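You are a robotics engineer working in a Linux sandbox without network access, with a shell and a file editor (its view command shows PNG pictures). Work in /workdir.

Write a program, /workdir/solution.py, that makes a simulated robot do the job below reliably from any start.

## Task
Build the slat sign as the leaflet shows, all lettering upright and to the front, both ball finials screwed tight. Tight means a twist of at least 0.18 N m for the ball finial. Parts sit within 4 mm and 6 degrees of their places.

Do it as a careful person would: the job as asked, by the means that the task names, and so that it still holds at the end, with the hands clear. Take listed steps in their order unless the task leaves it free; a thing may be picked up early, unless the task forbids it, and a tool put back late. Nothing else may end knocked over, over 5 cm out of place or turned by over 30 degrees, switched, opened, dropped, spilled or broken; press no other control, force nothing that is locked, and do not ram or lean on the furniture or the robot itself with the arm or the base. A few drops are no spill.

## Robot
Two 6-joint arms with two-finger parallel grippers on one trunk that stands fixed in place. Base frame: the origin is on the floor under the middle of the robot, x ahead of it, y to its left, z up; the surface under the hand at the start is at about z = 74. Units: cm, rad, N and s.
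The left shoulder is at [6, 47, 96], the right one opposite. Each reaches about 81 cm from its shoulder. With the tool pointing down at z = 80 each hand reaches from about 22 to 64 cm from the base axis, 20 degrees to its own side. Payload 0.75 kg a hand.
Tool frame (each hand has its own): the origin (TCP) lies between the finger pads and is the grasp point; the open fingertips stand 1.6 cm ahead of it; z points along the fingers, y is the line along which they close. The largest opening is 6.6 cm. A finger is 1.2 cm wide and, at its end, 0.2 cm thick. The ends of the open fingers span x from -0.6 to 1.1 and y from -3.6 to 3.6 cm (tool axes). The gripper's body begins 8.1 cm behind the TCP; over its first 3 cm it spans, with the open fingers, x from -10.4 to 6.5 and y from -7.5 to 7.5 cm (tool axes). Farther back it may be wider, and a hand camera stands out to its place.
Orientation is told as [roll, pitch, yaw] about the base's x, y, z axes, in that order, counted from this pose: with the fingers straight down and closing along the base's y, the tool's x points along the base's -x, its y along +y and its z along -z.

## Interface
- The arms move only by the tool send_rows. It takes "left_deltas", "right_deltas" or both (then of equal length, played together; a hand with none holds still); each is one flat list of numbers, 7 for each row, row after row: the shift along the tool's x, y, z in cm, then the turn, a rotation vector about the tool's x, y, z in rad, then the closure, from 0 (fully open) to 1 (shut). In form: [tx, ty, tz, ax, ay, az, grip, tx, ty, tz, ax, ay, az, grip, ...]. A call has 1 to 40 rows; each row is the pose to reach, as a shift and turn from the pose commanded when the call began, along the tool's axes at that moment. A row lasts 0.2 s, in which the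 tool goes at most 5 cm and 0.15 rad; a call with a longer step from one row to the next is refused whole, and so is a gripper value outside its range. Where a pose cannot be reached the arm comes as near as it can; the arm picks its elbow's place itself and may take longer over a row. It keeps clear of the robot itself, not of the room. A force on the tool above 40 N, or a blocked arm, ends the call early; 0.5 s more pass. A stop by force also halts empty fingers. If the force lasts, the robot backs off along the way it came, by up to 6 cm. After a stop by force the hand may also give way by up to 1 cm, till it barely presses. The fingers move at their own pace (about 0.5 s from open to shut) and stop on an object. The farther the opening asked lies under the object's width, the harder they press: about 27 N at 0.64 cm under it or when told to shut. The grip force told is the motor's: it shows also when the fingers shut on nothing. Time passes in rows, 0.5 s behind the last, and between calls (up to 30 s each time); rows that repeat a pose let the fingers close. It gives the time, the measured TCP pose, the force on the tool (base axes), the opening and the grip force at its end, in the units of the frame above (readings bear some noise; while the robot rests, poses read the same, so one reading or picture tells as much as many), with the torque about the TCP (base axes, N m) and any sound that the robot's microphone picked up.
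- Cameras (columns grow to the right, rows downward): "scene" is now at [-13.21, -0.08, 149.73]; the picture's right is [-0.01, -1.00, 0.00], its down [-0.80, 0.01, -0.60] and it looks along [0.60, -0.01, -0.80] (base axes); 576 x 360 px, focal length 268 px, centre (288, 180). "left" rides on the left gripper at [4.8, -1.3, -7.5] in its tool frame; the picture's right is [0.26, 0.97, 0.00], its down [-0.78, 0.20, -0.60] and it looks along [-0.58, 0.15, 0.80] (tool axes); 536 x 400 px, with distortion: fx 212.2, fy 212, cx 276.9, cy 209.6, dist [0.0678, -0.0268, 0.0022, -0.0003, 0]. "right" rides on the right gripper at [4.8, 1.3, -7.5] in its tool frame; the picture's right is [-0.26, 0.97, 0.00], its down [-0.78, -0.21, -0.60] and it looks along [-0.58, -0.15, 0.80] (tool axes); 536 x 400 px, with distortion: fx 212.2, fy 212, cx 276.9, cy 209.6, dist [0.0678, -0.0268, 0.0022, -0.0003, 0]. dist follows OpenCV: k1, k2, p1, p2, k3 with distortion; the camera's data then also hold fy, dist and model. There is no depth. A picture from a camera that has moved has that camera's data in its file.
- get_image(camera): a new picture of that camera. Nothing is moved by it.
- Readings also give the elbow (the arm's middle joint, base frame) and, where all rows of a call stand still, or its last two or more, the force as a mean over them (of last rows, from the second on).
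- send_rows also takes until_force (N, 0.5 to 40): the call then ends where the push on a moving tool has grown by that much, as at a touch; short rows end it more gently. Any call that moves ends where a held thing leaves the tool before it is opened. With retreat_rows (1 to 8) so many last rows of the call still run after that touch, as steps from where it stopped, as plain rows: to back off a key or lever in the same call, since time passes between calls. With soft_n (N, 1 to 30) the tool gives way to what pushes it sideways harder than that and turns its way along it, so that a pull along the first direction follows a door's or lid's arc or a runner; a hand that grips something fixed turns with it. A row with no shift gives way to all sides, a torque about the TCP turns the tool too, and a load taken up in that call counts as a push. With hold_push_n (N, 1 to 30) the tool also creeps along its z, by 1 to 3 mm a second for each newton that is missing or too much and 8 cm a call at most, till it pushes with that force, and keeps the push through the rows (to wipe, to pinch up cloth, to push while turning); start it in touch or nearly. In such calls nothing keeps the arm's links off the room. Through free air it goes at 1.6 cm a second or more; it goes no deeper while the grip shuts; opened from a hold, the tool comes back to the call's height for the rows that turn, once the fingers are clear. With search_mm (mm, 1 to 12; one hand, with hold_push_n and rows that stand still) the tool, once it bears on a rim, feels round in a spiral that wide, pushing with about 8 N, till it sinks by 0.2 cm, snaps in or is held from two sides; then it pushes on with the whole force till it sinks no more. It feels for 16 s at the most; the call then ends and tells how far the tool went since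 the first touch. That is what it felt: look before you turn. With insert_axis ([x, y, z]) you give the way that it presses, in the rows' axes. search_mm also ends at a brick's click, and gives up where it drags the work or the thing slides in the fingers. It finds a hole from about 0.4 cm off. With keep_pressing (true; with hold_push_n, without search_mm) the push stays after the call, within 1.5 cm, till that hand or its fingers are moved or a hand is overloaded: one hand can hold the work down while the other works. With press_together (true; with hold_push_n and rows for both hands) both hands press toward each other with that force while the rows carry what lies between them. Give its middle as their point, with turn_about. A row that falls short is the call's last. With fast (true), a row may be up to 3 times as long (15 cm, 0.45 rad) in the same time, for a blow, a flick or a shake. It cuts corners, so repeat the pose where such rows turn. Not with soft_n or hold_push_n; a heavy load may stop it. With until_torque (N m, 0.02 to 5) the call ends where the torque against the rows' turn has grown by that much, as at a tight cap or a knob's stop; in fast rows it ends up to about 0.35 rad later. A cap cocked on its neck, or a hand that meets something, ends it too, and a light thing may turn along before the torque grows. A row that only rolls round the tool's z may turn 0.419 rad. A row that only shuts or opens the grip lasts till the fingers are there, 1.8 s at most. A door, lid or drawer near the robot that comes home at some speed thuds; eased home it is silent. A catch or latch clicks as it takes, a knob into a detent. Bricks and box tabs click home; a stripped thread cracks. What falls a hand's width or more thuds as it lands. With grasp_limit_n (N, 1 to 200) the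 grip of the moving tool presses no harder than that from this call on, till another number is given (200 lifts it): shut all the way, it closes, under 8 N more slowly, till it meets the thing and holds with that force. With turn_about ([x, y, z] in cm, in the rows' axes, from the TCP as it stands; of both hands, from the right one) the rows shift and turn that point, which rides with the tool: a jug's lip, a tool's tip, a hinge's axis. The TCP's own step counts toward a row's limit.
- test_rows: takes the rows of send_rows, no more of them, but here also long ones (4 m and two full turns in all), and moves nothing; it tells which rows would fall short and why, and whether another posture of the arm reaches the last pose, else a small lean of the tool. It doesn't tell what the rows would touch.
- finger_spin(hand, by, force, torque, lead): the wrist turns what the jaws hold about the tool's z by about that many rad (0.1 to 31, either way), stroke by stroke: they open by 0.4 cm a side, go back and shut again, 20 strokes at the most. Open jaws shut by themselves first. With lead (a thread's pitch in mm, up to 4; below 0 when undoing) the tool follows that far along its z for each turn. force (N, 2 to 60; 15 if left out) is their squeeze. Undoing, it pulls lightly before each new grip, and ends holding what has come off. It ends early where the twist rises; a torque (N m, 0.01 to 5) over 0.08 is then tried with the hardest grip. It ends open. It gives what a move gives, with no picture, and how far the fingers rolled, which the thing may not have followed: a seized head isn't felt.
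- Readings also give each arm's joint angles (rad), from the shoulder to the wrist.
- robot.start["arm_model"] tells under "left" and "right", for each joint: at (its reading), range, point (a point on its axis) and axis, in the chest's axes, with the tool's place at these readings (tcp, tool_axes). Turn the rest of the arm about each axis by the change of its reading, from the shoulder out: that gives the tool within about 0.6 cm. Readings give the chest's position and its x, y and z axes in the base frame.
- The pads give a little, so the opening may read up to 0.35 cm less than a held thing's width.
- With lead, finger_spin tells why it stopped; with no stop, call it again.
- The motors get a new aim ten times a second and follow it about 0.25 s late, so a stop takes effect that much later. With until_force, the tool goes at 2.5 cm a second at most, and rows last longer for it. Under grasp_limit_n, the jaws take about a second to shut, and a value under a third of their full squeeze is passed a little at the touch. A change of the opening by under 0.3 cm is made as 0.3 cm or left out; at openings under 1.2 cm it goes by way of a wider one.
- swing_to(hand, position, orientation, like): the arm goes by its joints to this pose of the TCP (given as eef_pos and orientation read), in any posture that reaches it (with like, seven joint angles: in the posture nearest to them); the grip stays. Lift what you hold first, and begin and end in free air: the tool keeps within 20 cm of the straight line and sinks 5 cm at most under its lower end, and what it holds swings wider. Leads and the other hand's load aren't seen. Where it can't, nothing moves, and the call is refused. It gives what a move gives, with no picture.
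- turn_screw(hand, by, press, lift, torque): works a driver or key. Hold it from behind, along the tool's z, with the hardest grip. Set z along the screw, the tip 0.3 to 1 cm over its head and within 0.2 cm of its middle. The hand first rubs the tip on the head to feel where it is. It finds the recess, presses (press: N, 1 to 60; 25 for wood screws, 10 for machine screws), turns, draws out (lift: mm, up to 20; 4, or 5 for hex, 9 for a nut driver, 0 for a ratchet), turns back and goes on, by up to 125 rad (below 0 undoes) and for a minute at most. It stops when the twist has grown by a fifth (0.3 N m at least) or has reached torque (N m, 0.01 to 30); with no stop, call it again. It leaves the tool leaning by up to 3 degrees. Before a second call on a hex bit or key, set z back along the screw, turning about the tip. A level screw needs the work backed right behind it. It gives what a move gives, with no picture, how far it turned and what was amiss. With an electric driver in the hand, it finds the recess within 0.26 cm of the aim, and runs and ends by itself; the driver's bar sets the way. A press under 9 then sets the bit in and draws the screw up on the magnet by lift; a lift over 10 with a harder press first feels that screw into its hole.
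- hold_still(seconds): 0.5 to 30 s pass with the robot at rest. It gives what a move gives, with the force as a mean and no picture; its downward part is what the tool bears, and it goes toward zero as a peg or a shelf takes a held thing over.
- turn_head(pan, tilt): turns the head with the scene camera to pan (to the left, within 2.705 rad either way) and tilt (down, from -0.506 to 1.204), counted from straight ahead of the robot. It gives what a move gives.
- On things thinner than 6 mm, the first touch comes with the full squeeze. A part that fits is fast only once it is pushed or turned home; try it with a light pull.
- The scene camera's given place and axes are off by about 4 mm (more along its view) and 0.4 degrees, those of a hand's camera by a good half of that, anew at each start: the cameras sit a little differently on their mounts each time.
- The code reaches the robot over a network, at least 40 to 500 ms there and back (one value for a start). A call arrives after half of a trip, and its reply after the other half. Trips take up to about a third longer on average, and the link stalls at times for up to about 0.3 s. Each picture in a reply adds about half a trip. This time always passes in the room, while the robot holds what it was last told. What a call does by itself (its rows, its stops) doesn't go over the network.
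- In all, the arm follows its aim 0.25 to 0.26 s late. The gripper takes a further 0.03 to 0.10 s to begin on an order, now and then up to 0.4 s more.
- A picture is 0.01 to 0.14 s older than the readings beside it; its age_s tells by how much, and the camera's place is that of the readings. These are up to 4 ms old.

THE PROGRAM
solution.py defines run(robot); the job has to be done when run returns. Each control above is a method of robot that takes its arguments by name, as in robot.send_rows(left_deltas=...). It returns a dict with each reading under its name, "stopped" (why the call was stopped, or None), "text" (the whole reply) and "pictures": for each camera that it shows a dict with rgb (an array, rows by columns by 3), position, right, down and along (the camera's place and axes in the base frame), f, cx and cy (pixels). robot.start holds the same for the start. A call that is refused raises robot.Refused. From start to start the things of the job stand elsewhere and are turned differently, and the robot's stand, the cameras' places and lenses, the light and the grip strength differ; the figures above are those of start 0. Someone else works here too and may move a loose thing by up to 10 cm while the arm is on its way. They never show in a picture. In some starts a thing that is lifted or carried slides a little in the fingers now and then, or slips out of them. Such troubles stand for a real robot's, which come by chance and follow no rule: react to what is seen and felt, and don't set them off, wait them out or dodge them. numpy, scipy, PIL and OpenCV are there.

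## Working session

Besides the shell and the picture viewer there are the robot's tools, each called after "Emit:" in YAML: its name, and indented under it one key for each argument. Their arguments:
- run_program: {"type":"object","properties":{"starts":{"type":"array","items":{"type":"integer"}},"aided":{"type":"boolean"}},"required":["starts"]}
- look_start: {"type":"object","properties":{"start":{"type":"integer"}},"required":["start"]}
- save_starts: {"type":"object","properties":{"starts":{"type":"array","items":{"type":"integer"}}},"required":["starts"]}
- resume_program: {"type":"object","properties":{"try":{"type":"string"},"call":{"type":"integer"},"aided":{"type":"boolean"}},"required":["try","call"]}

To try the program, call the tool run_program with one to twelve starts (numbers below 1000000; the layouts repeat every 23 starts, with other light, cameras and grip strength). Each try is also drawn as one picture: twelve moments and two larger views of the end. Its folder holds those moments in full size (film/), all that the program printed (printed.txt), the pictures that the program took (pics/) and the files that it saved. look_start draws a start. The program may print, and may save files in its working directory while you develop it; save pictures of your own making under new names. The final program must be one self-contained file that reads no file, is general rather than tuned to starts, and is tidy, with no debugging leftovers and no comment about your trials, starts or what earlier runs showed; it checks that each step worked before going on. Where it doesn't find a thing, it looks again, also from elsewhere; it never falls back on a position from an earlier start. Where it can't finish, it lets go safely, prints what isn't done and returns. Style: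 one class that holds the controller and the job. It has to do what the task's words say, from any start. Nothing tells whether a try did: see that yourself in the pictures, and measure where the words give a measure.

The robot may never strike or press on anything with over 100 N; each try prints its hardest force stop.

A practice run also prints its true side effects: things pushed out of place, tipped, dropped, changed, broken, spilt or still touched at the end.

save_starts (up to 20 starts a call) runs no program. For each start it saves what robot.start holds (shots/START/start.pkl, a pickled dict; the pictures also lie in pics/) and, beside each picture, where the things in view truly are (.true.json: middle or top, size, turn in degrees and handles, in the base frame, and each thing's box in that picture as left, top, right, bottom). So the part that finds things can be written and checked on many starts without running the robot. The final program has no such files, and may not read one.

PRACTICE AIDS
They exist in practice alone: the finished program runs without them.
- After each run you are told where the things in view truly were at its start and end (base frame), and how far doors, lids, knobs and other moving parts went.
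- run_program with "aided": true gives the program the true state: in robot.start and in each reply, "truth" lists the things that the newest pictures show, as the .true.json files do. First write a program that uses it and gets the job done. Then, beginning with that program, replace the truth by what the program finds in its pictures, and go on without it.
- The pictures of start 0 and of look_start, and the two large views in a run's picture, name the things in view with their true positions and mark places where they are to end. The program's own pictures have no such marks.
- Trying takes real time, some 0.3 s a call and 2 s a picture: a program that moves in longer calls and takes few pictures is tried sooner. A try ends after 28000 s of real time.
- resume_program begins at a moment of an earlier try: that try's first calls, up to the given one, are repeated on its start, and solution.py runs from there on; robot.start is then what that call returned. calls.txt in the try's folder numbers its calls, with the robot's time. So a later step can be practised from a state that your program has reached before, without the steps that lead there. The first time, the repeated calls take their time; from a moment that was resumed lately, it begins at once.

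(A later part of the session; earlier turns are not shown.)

Emit:
run_program:
  starts: [1,2,5,7,8,9,11,12,14,16,18,19]

```text
start 1: the program ran to its end; ended at 1779 s after 647 calls; force stops 0; side effects: none; picture: runs/041_start1/film.png
truly, at the start (base frame, cm): sign foot middle [61.6, -6.3, 75.8], turned 67.0 degrees; grooved post middle [65.9, 20.2, 86.5], turned -71.0 degrees; grooved post middle [68.4, 12.6, 86.5], turned 109.0 degrees; spacer strip middle [43.0, -34.2, 75.6], turned -104.0 degrees; green slat middle [47.8, 17.4, 75.9], turned -80.0 degrees; spacer strip middle [46.8, -35.1, 75.6], turned -104.0 degrees; blue slat middle [36.0, 15.4, 75.9], turned -80.0 degrees; spacer strip middle [50.6, -36.1, 75.6], turned -104.0 degrees; white slat middle [51.8, 18.1, 75.9], turned -80.0 degrees; spacer strip middle [54.4, -37.0, 75.6], turned -104.0 degrees; yellow slat middle [39.9, 16.1, 75.9], turned -80.0 degrees; spacer strip middle [58.2, -38.0, 75.6], turned -104.0 degrees; red slat middle [43.9, 16.7, 75.9], turned -80.0 degrees; cross rail middle [24.6, -18.7, 74.7], turned 102.0 degrees; red star middle [65.3, -31.0, 77.3], turned -90.0 degrees; white star middle [65.4, -38.0, 77.3], turned -90.0 degrees
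truly, at the end (base frame, cm): sign foot middle [28.1, 0.1, 75.8], turned -87.0 degrees; grooved post middle [27.8, 9.5, 87.0], turned -87.0 degrees; grooved post middle [28.8, -9.0, 86.9], turned 94.0 degrees; spacer strip middle [28.2, 0.2, 78.1], turned 93.0 degrees; green slat middle [28.3, -0.2, 82.9], turned -88.0 degrees; spacer strip middle [27.4, 0.2, 82.0], turned 92.0 degrees; blue slat middle [35.7, 15.5, 75.9], turned -81.0 degrees; spacer strip middle [27.5, 0.2, 81.1], turned 91.0 degrees; white slat middle [51.5, 18.0, 75.9], turned -81.0 degrees; spacer strip middle [21.5, 9.1, 74.4], turned -78.0 degrees; yellow slat middle [39.7, 16.1, 75.9], turned -81.0 degrees; spacer strip middle [20.7, -0.3, 74.4], turned -87.0 degrees; red slat middle [43.6, 16.7, 75.9], turned -81.0 degrees; cross rail middle [32.0, -31.5, 74.7], turned -119.0 degrees; red star middle [65.3, -31.0, 77.3], turned -90.0 degrees; white star middle [65.4, -38.0, 77.3], turned -90.0 degrees
built 4

start 2: the program ran to its end; ended at 3427 s after 1398 calls; force stops 0; side effects: none; picture: runs/041_start2/film.png
truly, at the start (base frame, cm): sign foot middle [58.1, -3.7, 75.8], turned -160.0 degrees; grooved post middle [65.8, 17.5, 86.5], turned -70.0 degrees; grooved post middle [68.5, 10.0, 86.5], turned 110.0 degrees; spacer strip middle [35.4, -27.2, 75.6], turned -86.0 degrees; green slat middle [52.4, 16.7, 75.9], turned -99.0 degrees; spacer strip middle [39.3, -27.0, 75.6], turned -86.0 degrees; blue slat middle [40.5, 18.6, 75.9], turned -99.0 degrees; spacer strip middle [43.2, -26.7, 75.6], turned -86.0 degrees; white slat middle [56.3, 16.1, 75.9], turned -99.0 degrees; spacer strip middle [47.1, -26.5, 75.6], turned -86.0 degrees; yellow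 slat middle [44.5, 18.0, 75.9], turned -99.0 degrees; spacer strip middle [51.0, -26.2, 75.6], turned -86.0 degrees; red slat middle [48.4, 17.4, 75.9], turned -99.0 degrees; cross rail middle [29.0, -7.5, 74.7], turned -96.0 degrees; red star middle [65.1, -30.0, 77.3], turned -105.0 degrees; white star middle [63.2, -36.7, 77.3], turned -105.0 degrees
truly, at the end (base frame, cm): sign foot middle [31.4, -0.8, 75.8], turned -94.0 degrees; grooved post middle [32.1, 8.1, 86.9], turned -95.0 degrees; grooved post middle [30.7, -9.6, 86.9], turned 85.0 degrees; spacer strip middle [31.4, -0.7, 81.7], turned -94.0 degrees; green slat middle [31.4, -0.8, 79.8], turned -94.0 degrees; spacer strip middle [31.5, -0.7, 78.0], turned 86.0 degrees; blue slat middle [31.5, -0.7, 83.5], turned -94.0 degrees; spacer strip middle [31.4, -0.8, 92.7], turned -94.0 degrees; white slat middle [31.4, -0.8, 87.2], turned -94.0 degrees; spacer strip middle [31.4, -0.7, 89.0], turned -94.0 degrees; yellow slat middle [31.4, -0.8, 90.9], turned -94.0 degrees; spacer strip middle [31.4, -0.8, 85.4], turned -94.0 degrees; red slat middle [31.4, -0.7, 94.6], turned -94.0 degrees; cross rail middle [31.3, -0.8, 97.1], turned -94.0 degrees; red star middle [31.6, 3.9, 99.2], turned -94.0 degrees; white star middle [31.3, -0.9, 99.2], turned -93.0 degrees
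built 18

start 5: the program ran to its end; ended at 3073 s after 1578 calls; force stops 0; side effects: none; picture: runs/041_start5/film.png
truly, at the start (base frame, cm): sign foot middle [57.4, 3.1, 75.8], turned -116.0 degrees; grooved post middle [76.0, 30.0, 86.5], turned -111.0 degrees; grooved post middle [73.2, 22.5, 86.5], turned 69.0 degrees; spacer strip middle [42.2, -17.1, 75.6], turned -118.0 degrees; green slat middle [48.2, 26.7, 75.9], turned -80.0 degrees; spacer strip middle [45.7, -18.9, 75.6], turned -118.0 degrees; blue slat middle [36.4, 24.6, 75.9], turned -80.0 degrees; spacer strip middle [49.1, -20.7, 75.6], turned -118.0 degrees; white slat middle [52.2, 27.4, 75.9], turned -80.0 degrees; spacer strip middle [52.6, -22.5, 75.6], turned -118.0 degrees; yellow slat middle [40.3, 25.3, 75.9], turned -80.0 degrees; spacer strip middle [56.0, -24.3, 75.6], turned -118.0 degrees; red slat middle [44.3, 26.0, 75.9], turned -80.0 degrees; cross rail middle [30.7, -4.0, 74.7], turned 89.0 degrees; red star middle [64.1, -21.7, 77.3], turned -89.0 degrees; white star middle [64.2, -28.7, 77.3], turned -89.0 degrees
truly, at the end (base frame, cm): sign foot middle [32.8, -0.2, 75.8], turned -90.0 degrees; grooved post middle [32.8, 8.7, 86.9], turned -90.0 degrees; grooved post middle [32.9, -9.1, 86.9], turned 90.0 degrees; spacer strip middle [32.8, -0.2, 89.0], turned -90.0 degrees; green slat middle [32.8, -0.2, 79.8], turned -90.0 degrees; spacer strip middle [32.8, -0.2, 85.4], turned -90.0 degrees; blue slat middle [32.9, -0.3, 83.5], turned -90.0 degrees; spacer strip middle [31.0, 0.8, 78.0], turned -87.0 degrees; white slat middle [32.8, -0.2, 87.2], turned -90.0 degrees; spacer strip middle [32.8, -0.3, 81.7], turned -90.0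 degrees; yellow slat middle [32.8, -0.1, 90.9], turned -90.0 degrees; spacer strip middle [32.8, -0.1, 78.0], turned -90.0 degrees; red slat middle [32.8, -0.1, 93.8], turned -90.0 degrees; cross rail middle [32.8, -0.2, 97.1], turned 90.0 degrees; red star middle [32.9, 4.6, 99.2], turned -91.0 degrees; white star middle [32.8, -0.2, 99.2], turned -91.0 degrees
built 18

start 7: the program ran to its end; ended at 3841 s after 1711 calls; force stops 0; side effects: slat rail is still touched; picture: runs/041_start7/film.png
truly, at the start (base frame, cm): sign foot middle [56.8, -12.2, 75.8], turned -38.0 degrees; grooved post middle [66.4, 18.6, 86.5], turned -58.0 degrees; grooved post middle [70.7, 11.9, 86.5], turned 122.0 degrees; spacer strip middle [40.4, -38.0, 75.6], turned -79.0 degrees; green slat middle [53.3, 9.0, 75.9], turned -93.0 degrees; spacer strip middle [44.2, -37.3, 75.6], turned -79.0 degrees; blue slat middle [41.3, 9.8, 75.9], turned -93.0 degrees; spacer strip middle [48.0, -36.5, 75.6], turned -79.0 degrees; white slat middle [57.3, 8.8, 75.9], turned -93.0 degrees; spacer strip middle [51.9, -35.8, 75.6], turned -79.0 degrees; yellow slat middle [45.3, 9.5, 75.9], turned -93.0 degrees; spacer strip middle [55.7, -35.1, 75.6], turned -79.0 degrees; red slat middle [49.3, 9.3, 75.9], turned -93.0 degrees; cross rail middle [28.2, -12.8, 74.7], turned -54.0 degrees; red star middle [63.3, -35.9, 77.3], turned -91.0 degrees; white star middle [63.1, -42.8, 77.3], turned -91.0 degrees
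truly, at the end (base frame, cm): sign foot middle [28.8, -0.6, 75.8], turned -85.0 degrees; grooved post middle [28.2, 8.8, 87.0], turned -85.0 degrees; grooved post middle [29.8, -10.1, 86.9], turned 95.0 degrees; spacer strip middle [20.5, 0.9, 74.4], turned -94.0 degrees; green slat middle [29.0, -0.8, 79.9], turned -85.0 degrees; spacer strip middle [24.0, -5.9, 74.4], turned -89.0 degrees; blue slat middle [29.4, -1.0, 82.8], turned -87.0 degrees; white slat middle [30.3, -0.5, 89.8], turned -86.0 degrees; spacer strip middle [29.0, -0.6, 78.1], turned -85.0 degrees; yellow slat middle [26.8, -0.4, 81.4], turned -100.0 degrees; spacer strip middle [37.3, 4.6, 74.4], turned 112.0 degrees; red slat middle [28.9, -1.0, 86.2], turned -85.0 degrees; cross rail middle [23.9, -51.9, 105.6], turned 1.0 degrees; red star middle [63.3, -35.9, 77.3], turned -91.0 degrees; white star middle [63.1, -42.8, 77.3], turned -91.0 degrees; blue star middle [63.4, -28.9, 77.3], turned -91.0 degrees
built 12

start 8: the program ran to its end; ended at 3043 s after 1429 calls; force stops 0; side effects: none; picture: runs/041_start8/film.png
truly, at the start (base frame, cm): sign foot middle [59.5, -10.4, 75.8], turned -104.0 degrees; grooved post middle [66.6, 16.0, 86.5], turned -87.0 degrees; grooved post middle [67.0, 8.0, 86.5], turned 93.0 degrees; spacer strip middle [36.4, -34.0, 75.6], turned -95.0 degrees; green slat middle [52.5, 12.4, 75.9], turned -90.0 degrees; spacer strip middle [40.3, -34.4, 75.6], turned -95.0 degrees; blue slat middle [40.5, 12.5, 75.9], turned -90.0 degrees; spacer strip middle [44.2, -34.7, 75.6], turned -95.0 degrees; white slat middle [56.5, 12.4, 75.9], turned -90.0 degrees; spacer strip middle [48.0, -35.1, 75.6], turned -95.0 degrees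; yellow slat middle [44.5, 12.4, 75.9], turned -90.0 degrees; spacer strip middle [51.9, -35.4, 75.6], turned -95.0 degrees; red slat middle [48.5, 12.4, 75.9], turned -90.0 degrees; cross rail middle [23.4, 9.7, 74.7], turned -89.0 degrees; red star middle [60.5, -40.4, 77.3], turned -108.0 degrees; white star middle [58.4, -47.0, 77.3], turned -108.0 degrees
truly, at the end (base frame, cm): sign foot middle [30.7, 0.3, 75.8], turned -94.0 degrees; grooved post middle [31.3, 9.2, 86.9], turned -95.0 degrees; grooved post middle [30.1, -8.5, 86.9], turned 85.0 degrees; spacer strip middle [30.8, 0.4, 89.0], turned 86.0 degrees; green slat middle [30.7, 0.3, 79.8], turned -94.0 degrees; spacer strip middle [30.7, 0.3, 85.4], turned -94.0 degrees; blue slat middle [30.8, 0.3, 83.5], turned -94.0 degrees; spacer strip middle [30.7, 0.3, 81.7], turned -94.0 degrees; white slat middle [30.8, 0.3, 87.2], turned -94.0 degrees; spacer strip middle [30.8, 0.3, 78.0], turned -94.0 degrees; yellow slat middle [30.8, 0.4, 90.9], turned -94.0 degrees; spacer strip middle [30.7, 0.4, 92.7], turned -93.0 degrees; red slat middle [30.7, 0.4, 94.6], turned -94.0 degrees; cross rail middle [30.8, 0.3, 97.1], turned 87.0 degrees; red star middle [31.0, 5.0, 99.2], turned -94.0 degrees; white star middle [30.8, 0.3, 99.2], turned -93.0 degrees
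built 18

start 9: the program ran to its end; ended at 3160 s after 1427 calls; force stops 0; side effects: slat rail is still touched; picture: runs/041_start9/film.png
truly, at the start (base frame, cm): sign foot middle [58.4, -6.9, 75.8], turned -83.0 degrees; grooved post middle [75.7, 20.9, 86.5], turned -114.0 degrees; grooved post middle [72.4, 13.6, 86.5], turned 66.0 degrees; spacer strip middle [35.6, -32.1, 75.6], turned -85.0 degrees; green slat middle [57.8, 16.1, 75.9], turned -104.0 degrees; spacer strip middle [39.5, -31.8, 75.6], turned -85.0 degrees; blue slat middle [46.2, 19.0, 75.9], turned -104.0 degrees; spacer strip middle [43.4, -31.5, 75.6], turned -85.0 degrees; white slat middle [61.7, 15.1, 75.9], turned -104.0 degrees; spacer strip middle [47.3, -31.2, 75.6], turned -85.0 degrees; yellow slat middle [50.1, 18.0, 75.9], turned -104.0 degrees; spacer strip middle [51.2, -30.8, 75.6], turned -85.0 degrees; red slat middle [54.0, 17.1, 75.9], turned -104.0 degrees; cross rail middle [47.5, -5.3, 74.7], turned -88.0 degrees; red star middle [60.5, -33.4, 77.3], turned -103.0 degrees; white star middle [59.0, -40.2, 77.3], turned -103.0 degrees
truly, at the end (base frame, cm): sign foot middle [32.2, -0.3, 75.8], turned -90.0 degrees; grooved post middle [32.5, 9.0, 87.0], turned -90.0 degrees; grooved post middle [32.2, -9.5, 86.9], turned 90.0 degrees; spacer strip middle [32.4, 0.1, 86.5], turned -90.0 degrees; green slat middle [32.3, -0.4, 79.9], turned -90.0 degrees; spacer strip middle [32.5, -0.6, 93.8], turned -92.0 degrees; blue slat middle [32.3, -0.5, 84.6], turned -91.0 degrees; spacer strip middle [32.3, -0.3, 90.1], turned -91.0 degrees; white slat middle [32.5, 0.1, 88.3], turned -90.0 degrees; spacer strip middle [32.2, 0.1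, 82.8], turned 88.0 degrees; yellow slat middle [32.4, 0.1, 92.0], turned -91.0 degrees; spacer strip middle [32.2, -0.3, 78.1], turned -90.0 degrees; red slat middle [32.5, 0.0, 95.8], turned -91.0 degrees; cross rail middle [23.4, -52.2, 106.3], turned 1.0 degrees; red star middle [60.5, -33.4, 77.3], turned -103.0 degrees; white star middle [59.0, -40.2, 77.3], turned -103.0 degrees
built 12

start 11: the program ran to its end; ended at 3733 s after 1659 calls; force stops 2, the hardest at 41 N; side effects: none; picture: runs/041_start11/film.png
truly, at the start (base frame, cm): sign foot middle [59.4, -12.1, 75.8], turned -85.0 degrees; grooved post middle [65.8, 18.7, 86.5], turned -67.0 degrees; grooved post middle [68.9, 11.3, 86.5], turned 113.0 degrees; spacer strip middle [40.8, -36.0, 75.6], turned -86.0 degrees; green slat middle [50.5, 12.3, 75.9], turned -77.0 degrees; spacer strip middle [44.7, -35.8, 75.6], turned -86.0 degrees; blue slat middle [38.8, 9.7, 75.9], turned -77.0 degrees; spacer strip middle [48.5, -35.5, 75.6], turned -86.0 degrees; white slat middle [54.4, 13.1, 75.9], turned -77.0 degrees; spacer strip middle [52.4, -35.3, 75.6], turned -86.0 degrees; yellow slat middle [42.7, 10.5, 75.9], turned -77.0 degrees; spacer strip middle [56.3, -35.0, 75.6], turned -86.0 degrees; red slat middle [46.6, 11.4, 75.9], turned -77.0 degrees; cross rail middle [26.6, 8.1, 74.7], turned 108.0 degrees; red star middle [63.6, -36.3, 77.3], turned -84.0 degrees; white star middle [64.4, -43.2, 77.3], turned -84.0 degrees
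truly, at the end (base frame, cm): sign foot middle [31.5, -4.3, 75.8], turned -98.0 degrees; grooved post middle [32.8, 4.5, 86.9], turned -99.0 degrees; grooved post middle [30.3, -13.2, 86.9], turned 82.0 degrees; spacer strip middle [31.5, -4.3, 81.7], turned -98.0 degrees; green slat middle [31.5, -4.3, 79.8], turned -98.0 degrees; spacer strip middle [31.5, -4.3, 86.1], turned -98.0 degrees; blue slat middle [40.0, -6.4, 74.4], turned -105.0 degrees; spacer strip middle [31.5, -4.3, 89.8], turned -98.0 degrees; white slat middle [31.5, -4.4, 84.3], turned -98.0 degrees; spacer strip middle [31.5, -4.4, 82.5], turned 82.0 degrees; yellow slat middle [31.5, -4.3, 88.0], turned -98.0 degrees; spacer strip middle [31.6, -4.3, 78.0], turned -98.0 degrees; red slat middle [31.5, -4.3, 91.7], turned -98.0 degrees; cross rail middle [31.6, -4.4, 97.1], turned -98.0 degrees; red star middle [32.2, 0.3, 99.2], turned -97.0 degrees; white star middle [31.5, -4.5, 99.2], turned -98.0 degrees
built 18

start 12: the program ran to its end; ended at 4300 s after 1971 calls; force stops 0; side effects: slat rail is still touched; picture: runs/041_start12/film.png
truly, at the start (base frame, cm): sign foot middle [59.4, 4.2, 75.8], turned -81.0 degrees; grooved post middle [72.0, 29.0, 86.5], turned -124.0 degrees; grooved post middle [67.6, 22.4, 86.5], turned 56.0 degrees; spacer strip middle [35.7, -19.3, 75.6], turned -103.0 degrees; green slat middle [51.8, 27.4, 75.9], turned -83.0 degrees; spacer strip middle [39.5, -20.2, 75.6], turned -103.0 degrees; blue slat middle [39.9, 25.9, 75.9], turned -83.0 degrees; spacer strip middle [43.3, -21.0, 75.6], turned -103.0 degrees; white slat middle [55.7, 27.9, 75.9], turned -83.0 degrees; spacer strip middle [47.2, -21.9,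 75.6], turned -103.0 degrees; yellow slat middle [43.8, 26.4, 75.9], turned -83.0 degrees; spacer strip middle [51.0, -22.7, 75.6], turned -103.0 degrees; red slat middle [47.8, 26.9, 75.9], turned -83.0 degrees; cross rail middle [47.8, 1.6, 74.7], turned -92.0 degrees; red star middle [58.7, -27.1, 77.3], turned -102.0 degrees; white star middle [57.2, -33.9, 77.3], turned -102.0 degrees
truly, at the end (base frame, cm): sign foot middle [30.8, 0.7, 75.8], turned -91.0 degrees; grooved post middle [30.9, 9.9, 86.9], turned -91.0 degrees; grooved post middle [30.9, -8.6, 87.0], turned 89.0 degrees; spacer strip middle [28.3, 4.1, 84.8], turned 67.0 degrees; green slat middle [30.8, 0.7, 79.9], turned -91.0 degrees; spacer strip middle [30.9, 0.9, 89.1], turned -90.0 degrees; blue slat middle [30.9, 0.6, 83.6], turned -90.0 degrees; spacer strip middle [30.7, 1.1, 85.4], turned -92.0 degrees; white slat middle [30.8, 0.3, 87.3], turned -90.0 degrees; spacer strip middle [30.9, 0.6, 81.7], turned -91.0 degrees; yellow slat middle [31.0, 0.6, 90.9], turned -90.0 degrees; spacer strip middle [30.9, 0.7, 78.1], turned -91.0 degrees; red slat middle [30.7, 1.0, 93.8], turned -92.0 degrees; cross rail middle [23.6, 51.9, 106.1], turned 179.0 degrees; red star middle [58.7, -27.1, 77.3], turned -102.0 degrees; white star middle [57.2, -33.9, 77.3], turned -102.0 degrees
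built 12

start 14: the program ran to its end; ended at 2091 s after 878 calls; force stops 0; side effects: none; picture: runs/041_start14/film.png
truly, at the start (base frame, cm): sign foot middle [54.0, 2.1, 75.8], turned -100.0 degrees; grooved post middle [66.4, 26.4, 86.5], turned -54.0 degrees; grooved post middle [71.1, 20.0, 86.5], turned 126.0 degrees; spacer strip middle [41.7, -21.6, 75.6], turned -89.0 degrees; green slat middle [53.1, 27.5, 75.9], turned -86.0 degrees; spacer strip middle [45.6, -21.5, 75.6], turned -89.0 degrees; blue slat middle [41.1, 26.7, 75.9], turned -86.0 degrees; spacer strip middle [49.5, -21.4, 75.6], turned -89.0 degrees; white slat middle [57.1, 27.8, 75.9], turned -86.0 degrees; spacer strip middle [53.4, -21.3, 75.6], turned -89.0 degrees; yellow slat middle [45.1, 27.0, 75.9], turned -86.0 degrees; spacer strip middle [57.3, -21.2, 75.6], turned -89.0 degrees; red slat middle [49.1, 27.3, 75.9], turned -86.0 degrees; cross rail middle [26.4, 0.3, 74.7], turned -84.0 degrees; red star middle [63.5, -24.9, 77.3], turned -91.0 degrees; white star middle [63.4, -31.8, 77.3], turned -91.0 degrees
truly, at the end (base frame, cm): sign foot middle [31.9, -0.5, 75.8], turned -98.0 degrees; grooved post middle [33.3, 8.4, 86.9], turned -98.0 degrees; grooved post middle [30.7, -9.3, 86.9], turned 82.0 degrees; spacer strip middle [32.0, -0.4, 85.3], turned -98.0 degrees; green slat middle [31.9, -0.5, 79.8], turned -98.0 degrees; spacer strip middle [31.9, -0.4, 89.0], turned -98.0 degrees; blue slat middle [32.0, -0.4, 83.5], turned -98.0 degrees; spacer strip middle [31.9, -0.4, 81.7], turned -98.0 degrees; white slat middle [32.0, -0.4, 87.2], turned -98.0 degrees; spacer strip middle [31.9, -0.5, 78.0], turned -98.0 degrees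; yellow slat middle [32.0, -0.3, 91.7], turned -99.0 degrees; spacer strip middle [31.9, -0.5, 89.8], turned -98.0 degrees; red slat middle [48.8, 27.3, 75.9], turned -87.0 degrees; cross rail middle [27.1, 36.4, 74.7], turned 90.0 degrees; red star middle [63.5, -24.9, 77.3], turned -91.0 degrees; white star middle [63.4, -31.8, 77.3], turned -91.0 degrees
built 10

start 16: the program ran to its end; ended at 3341 s after 1587 calls; force stops 0; side effects: slat star rack tipped; picture: runs/041_start16/film.png
truly, at the start (base frame, cm): sign foot middle [58.2, -4.8, 75.8], turned -93.0 degrees; grooved post middle [68.9, 19.8, 86.5], turned -62.0 degrees; grooved post middle [72.6, 12.7, 86.5], turned 118.0 degrees; spacer strip middle [43.0, -28.7, 75.6], turned -90.0 degrees; green slat middle [56.6, 18.4, 75.9], turned -82.0 degrees; spacer strip middle [46.9, -28.7, 75.6], turned -90.0 degrees; blue slat middle [44.7, 16.7, 75.9], turned -82.0 degrees; spacer strip middle [50.8, -28.7, 75.6], turned -90.0 degrees; white slat middle [60.5, 19.0, 75.9], turned -82.0 degrees; spacer strip middle [54.7, -28.6, 75.6], turned -90.0 degrees; yellow slat middle [48.7, 17.3, 75.9], turned -82.0 degrees; spacer strip middle [58.6, -28.6, 75.6], turned -90.0 degrees; red slat middle [52.6, 17.8, 75.9], turned -82.0 degrees; cross rail middle [30.3, -7.8, 74.7], turned -80.0 degrees; red star middle [63.8, -35.1, 77.3], turned -91.0 degrees; white star middle [63.6, -42.0, 77.3], turned -91.0 degrees
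truly, at the end (base frame, cm): sign foot middle [32.4, -1.9, 75.8], turned -91.0 degrees; grooved post middle [32.5, 7.0, 86.9], turned -91.0 degrees; grooved post middle [32.4, -10.8, 86.9], turned 88.0 degrees; spacer strip middle [32.5, -1.9, 85.3], turned -90.0 degrees; green slat middle [32.4, -2.0, 79.8], turned -91.0 degrees; spacer strip middle [32.4, -1.9, 92.7], turned -90.0 degrees; blue slat middle [32.4, -1.9, 83.5], turned -90.0 degrees; spacer strip middle [32.4, -1.9, 89.0], turned -90.0 degrees; white slat middle [32.4, -1.9, 87.2], turned -90.0 degrees; spacer strip middle [32.4, -1.9, 81.7], turned -91.0 degrees; yellow slat middle [32.4, -1.9, 90.9], turned -90.0 degrees; spacer strip middle [32.4, -1.9, 78.0], turned -90.0 degrees; red slat middle [32.4, -1.9, 94.6], turned -90.0 degrees; cross rail middle [32.5, -2.1, 97.1], turned -90.0 degrees; red star middle [32.5, 2.7, 99.2], turned -91.0 degrees; blue star middle [68.0, -27.8, 76.4], turned -83.0 degrees
built 16

start 18: the program ran to its end; ended at 3423 s after 1575 calls; force stops 0; side effects: slat rail is still touched; picture: runs/041_start18/film.png
truly, at the start (base frame, cm): sign foot middle [31.0, 13.1, 75.8], turned 90.0 degrees; grooved post middle [71.2, 24.2, 86.5], turned -83.0 degrees; grooved post middle [72.2, 16.3, 86.5], turned 97.0 degrees; spacer strip middle [39.1, -29.2, 75.6], turned -68.0 degrees; green slat middle [54.7, 17.8, 75.9], turned -90.0 degrees; spacer strip middle [42.8, -27.8, 75.6], turned -68.0 degrees; blue slat middle [42.7, 17.8, 75.9], turned -90.0 degrees; spacer strip middle [46.4, -26.3, 75.6], turned -68.0 degrees; white slat middle [58.7, 17.7, 75.9], turned -90.0 degrees; spacer strip middle [50.0, -24.9, 75.6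], turned -68.0 degrees; yellow slat middle [46.7, 17.8, 75.9], turned -90.0 degrees; spacer strip middle [53.6, -23.4, 75.6], turned -68.0 degrees; red slat middle [50.7, 17.8, 75.9], turned -90.0 degrees; cross rail middle [47.1, -3.2, 74.7], turned -93.0 degrees; red star middle [61.1, -26.2, 77.3], turned -89.0 degrees; white star middle [61.2, -33.1, 77.3], turned -89.0 degrees
truly, at the end (base frame, cm): sign foot middle [31.1, -1.6, 75.8], turned -94.0 degrees; grooved post middle [31.8, 7.6, 86.9], turned -94.0 degrees; grooved post middle [30.6, -10.8, 86.9], turned 86.0 degrees; spacer strip middle [31.4, -1.2, 84.9], turned -92.0 degrees; green slat middle [31.2, -1.7, 79.1], turned -94.0 degrees; spacer strip middle [30.3, -1.5, 81.2], turned -95.0 degrees; blue slat middle [31.2, -1.5, 82.8], turned -94.0 degrees; spacer strip middle [31.2, -1.7, 80.9], turned -94.0 degrees; white slat middle [31.2, -1.3, 86.8], turned -94.0 degrees; spacer strip middle [29.8, 3.2, 85.5], turned -117.0 degrees; yellow slat middle [31.3, -2.0, 90.4], turned -95.0 degrees; spacer strip middle [31.1, -1.2, 88.6], turned -95.0 degrees; red slat middle [31.6, -1.9, 93.3], turned -96.0 degrees; cross rail middle [22.8, -51.5, 105.9], turned 1.0 degrees; red star middle [61.1, -26.2, 77.3], turned -89.0 degrees; white star middle [61.2, -33.1, 77.3], turned -89.0 degrees
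built 12

start 19: the program ran to its end; ended at 5725 s after 3856 calls; force stops 0; side effects: none; picture: runs/041_start19/film.png
truly, at the start (base frame, cm): sign foot middle [60.8, -7.3, 75.8], turned -114.0 degrees; grooved post middle [72.7, 20.0, 86.5], turned -91.0 degrees; grooved post middle [72.5, 12.0, 86.5], turned 89.0 degrees; spacer strip middle [39.2, -34.2, 75.6], turned -91.0 degrees; green slat middle [42.3, 11.9, 75.9], turned -79.0 degrees; spacer strip middle [43.1, -34.2, 75.6], turned -91.0 degrees; blue slat middle [30.5, 9.6, 75.9], turned -79.0 degrees; spacer strip middle [47.0, -34.3, 75.6], turned -91.0 degrees; white slat middle [46.2, 12.7, 75.9], turned -79.0 degrees; spacer strip middle [50.9, -34.4, 75.6], turned -91.0 degrees; yellow slat middle [34.5, 10.4, 75.9], turned -79.0 degrees; spacer strip middle [54.8, -34.4, 75.6], turned -91.0 degrees; red slat middle [38.4, 11.2, 75.9], turned -79.0 degrees; cross rail middle [35.2, -18.2, 74.7], turned 10.0 degrees; red star middle [64.5, -31.1, 77.3], turned -93.0 degrees; white star middle [64.1, -38.0, 77.3], turned -93.0 degrees
truly, at the end (base frame, cm): sign foot middle [33.6, -4.3, 75.8], turned -116.0 degrees; grooved post middle [72.7, 20.0, 86.5], turned -91.0 degrees; grooved post middle [72.5, 12.0, 86.5], turned 89.0 degrees; spacer strip middle [39.2, -34.2, 75.6], turned -91.0 degrees; green slat middle [41.8, 14.9, 75.9], turned -89.0 degrees; spacer strip middle [43.1, -34.2, 75.6], turned -91.0 degrees; blue slat middle [29.8, 14.6, 75.9], turned -89.0 degrees; spacer strip middle [47.0, -34.3, 75.6], turned -91.0 degrees; white slat middle [45.8, 14.9, 75.9], turned -89.0 degrees; spacer strip middle [50.9, -34.4, 75.6], turned -91.0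 degrees; yellow slat middle [33.8, 15.1, 75.9], turned -90.0 degrees; spacer strip middle [54.8, -34.4, 75.6], turned -91.0 degrees; red slat middle [37.8, 15.0, 75.9], turned -89.0 degrees; cross rail middle [28.2, -33.6, 74.7], turned 90.0 degrees; red star middle [64.5, -31.1, 77.3], turned -93.0 degrees; white star middle [64.1, -38.0, 77.3], turned -93.0 degrees
built 0
```

```bash
cd /workdir && wc -l src/* && ls runs | tail -30
```

```text
    72 src/00_head.py
   137 src/10_geo.py
   193 src/20_shapes.py
    64 src/25_holds.py
   239 src/30_vision.py
   198 src/40_frames.py
   265 src/45_look.py
   228 src/50_move.py
    88 src/55_find.py
   163 src/57_handle.py
   115 src/60_haul.py
   338 src/70_job.py
  2100 total
037_start0
038_start1
038_start2
038_start3
038_start4
039_start1
040_start1
040_start11
040_start12
040_start13
040_start14
040_start15
040_start2
040_start5
040_start6
040_start7
040_start8
040_start9
041_start1
041_start11
041_start12
041_start14
041_start16
041_start18
041_start19
041_start2
041_start5
041_start7
041_start8
041_start9
```

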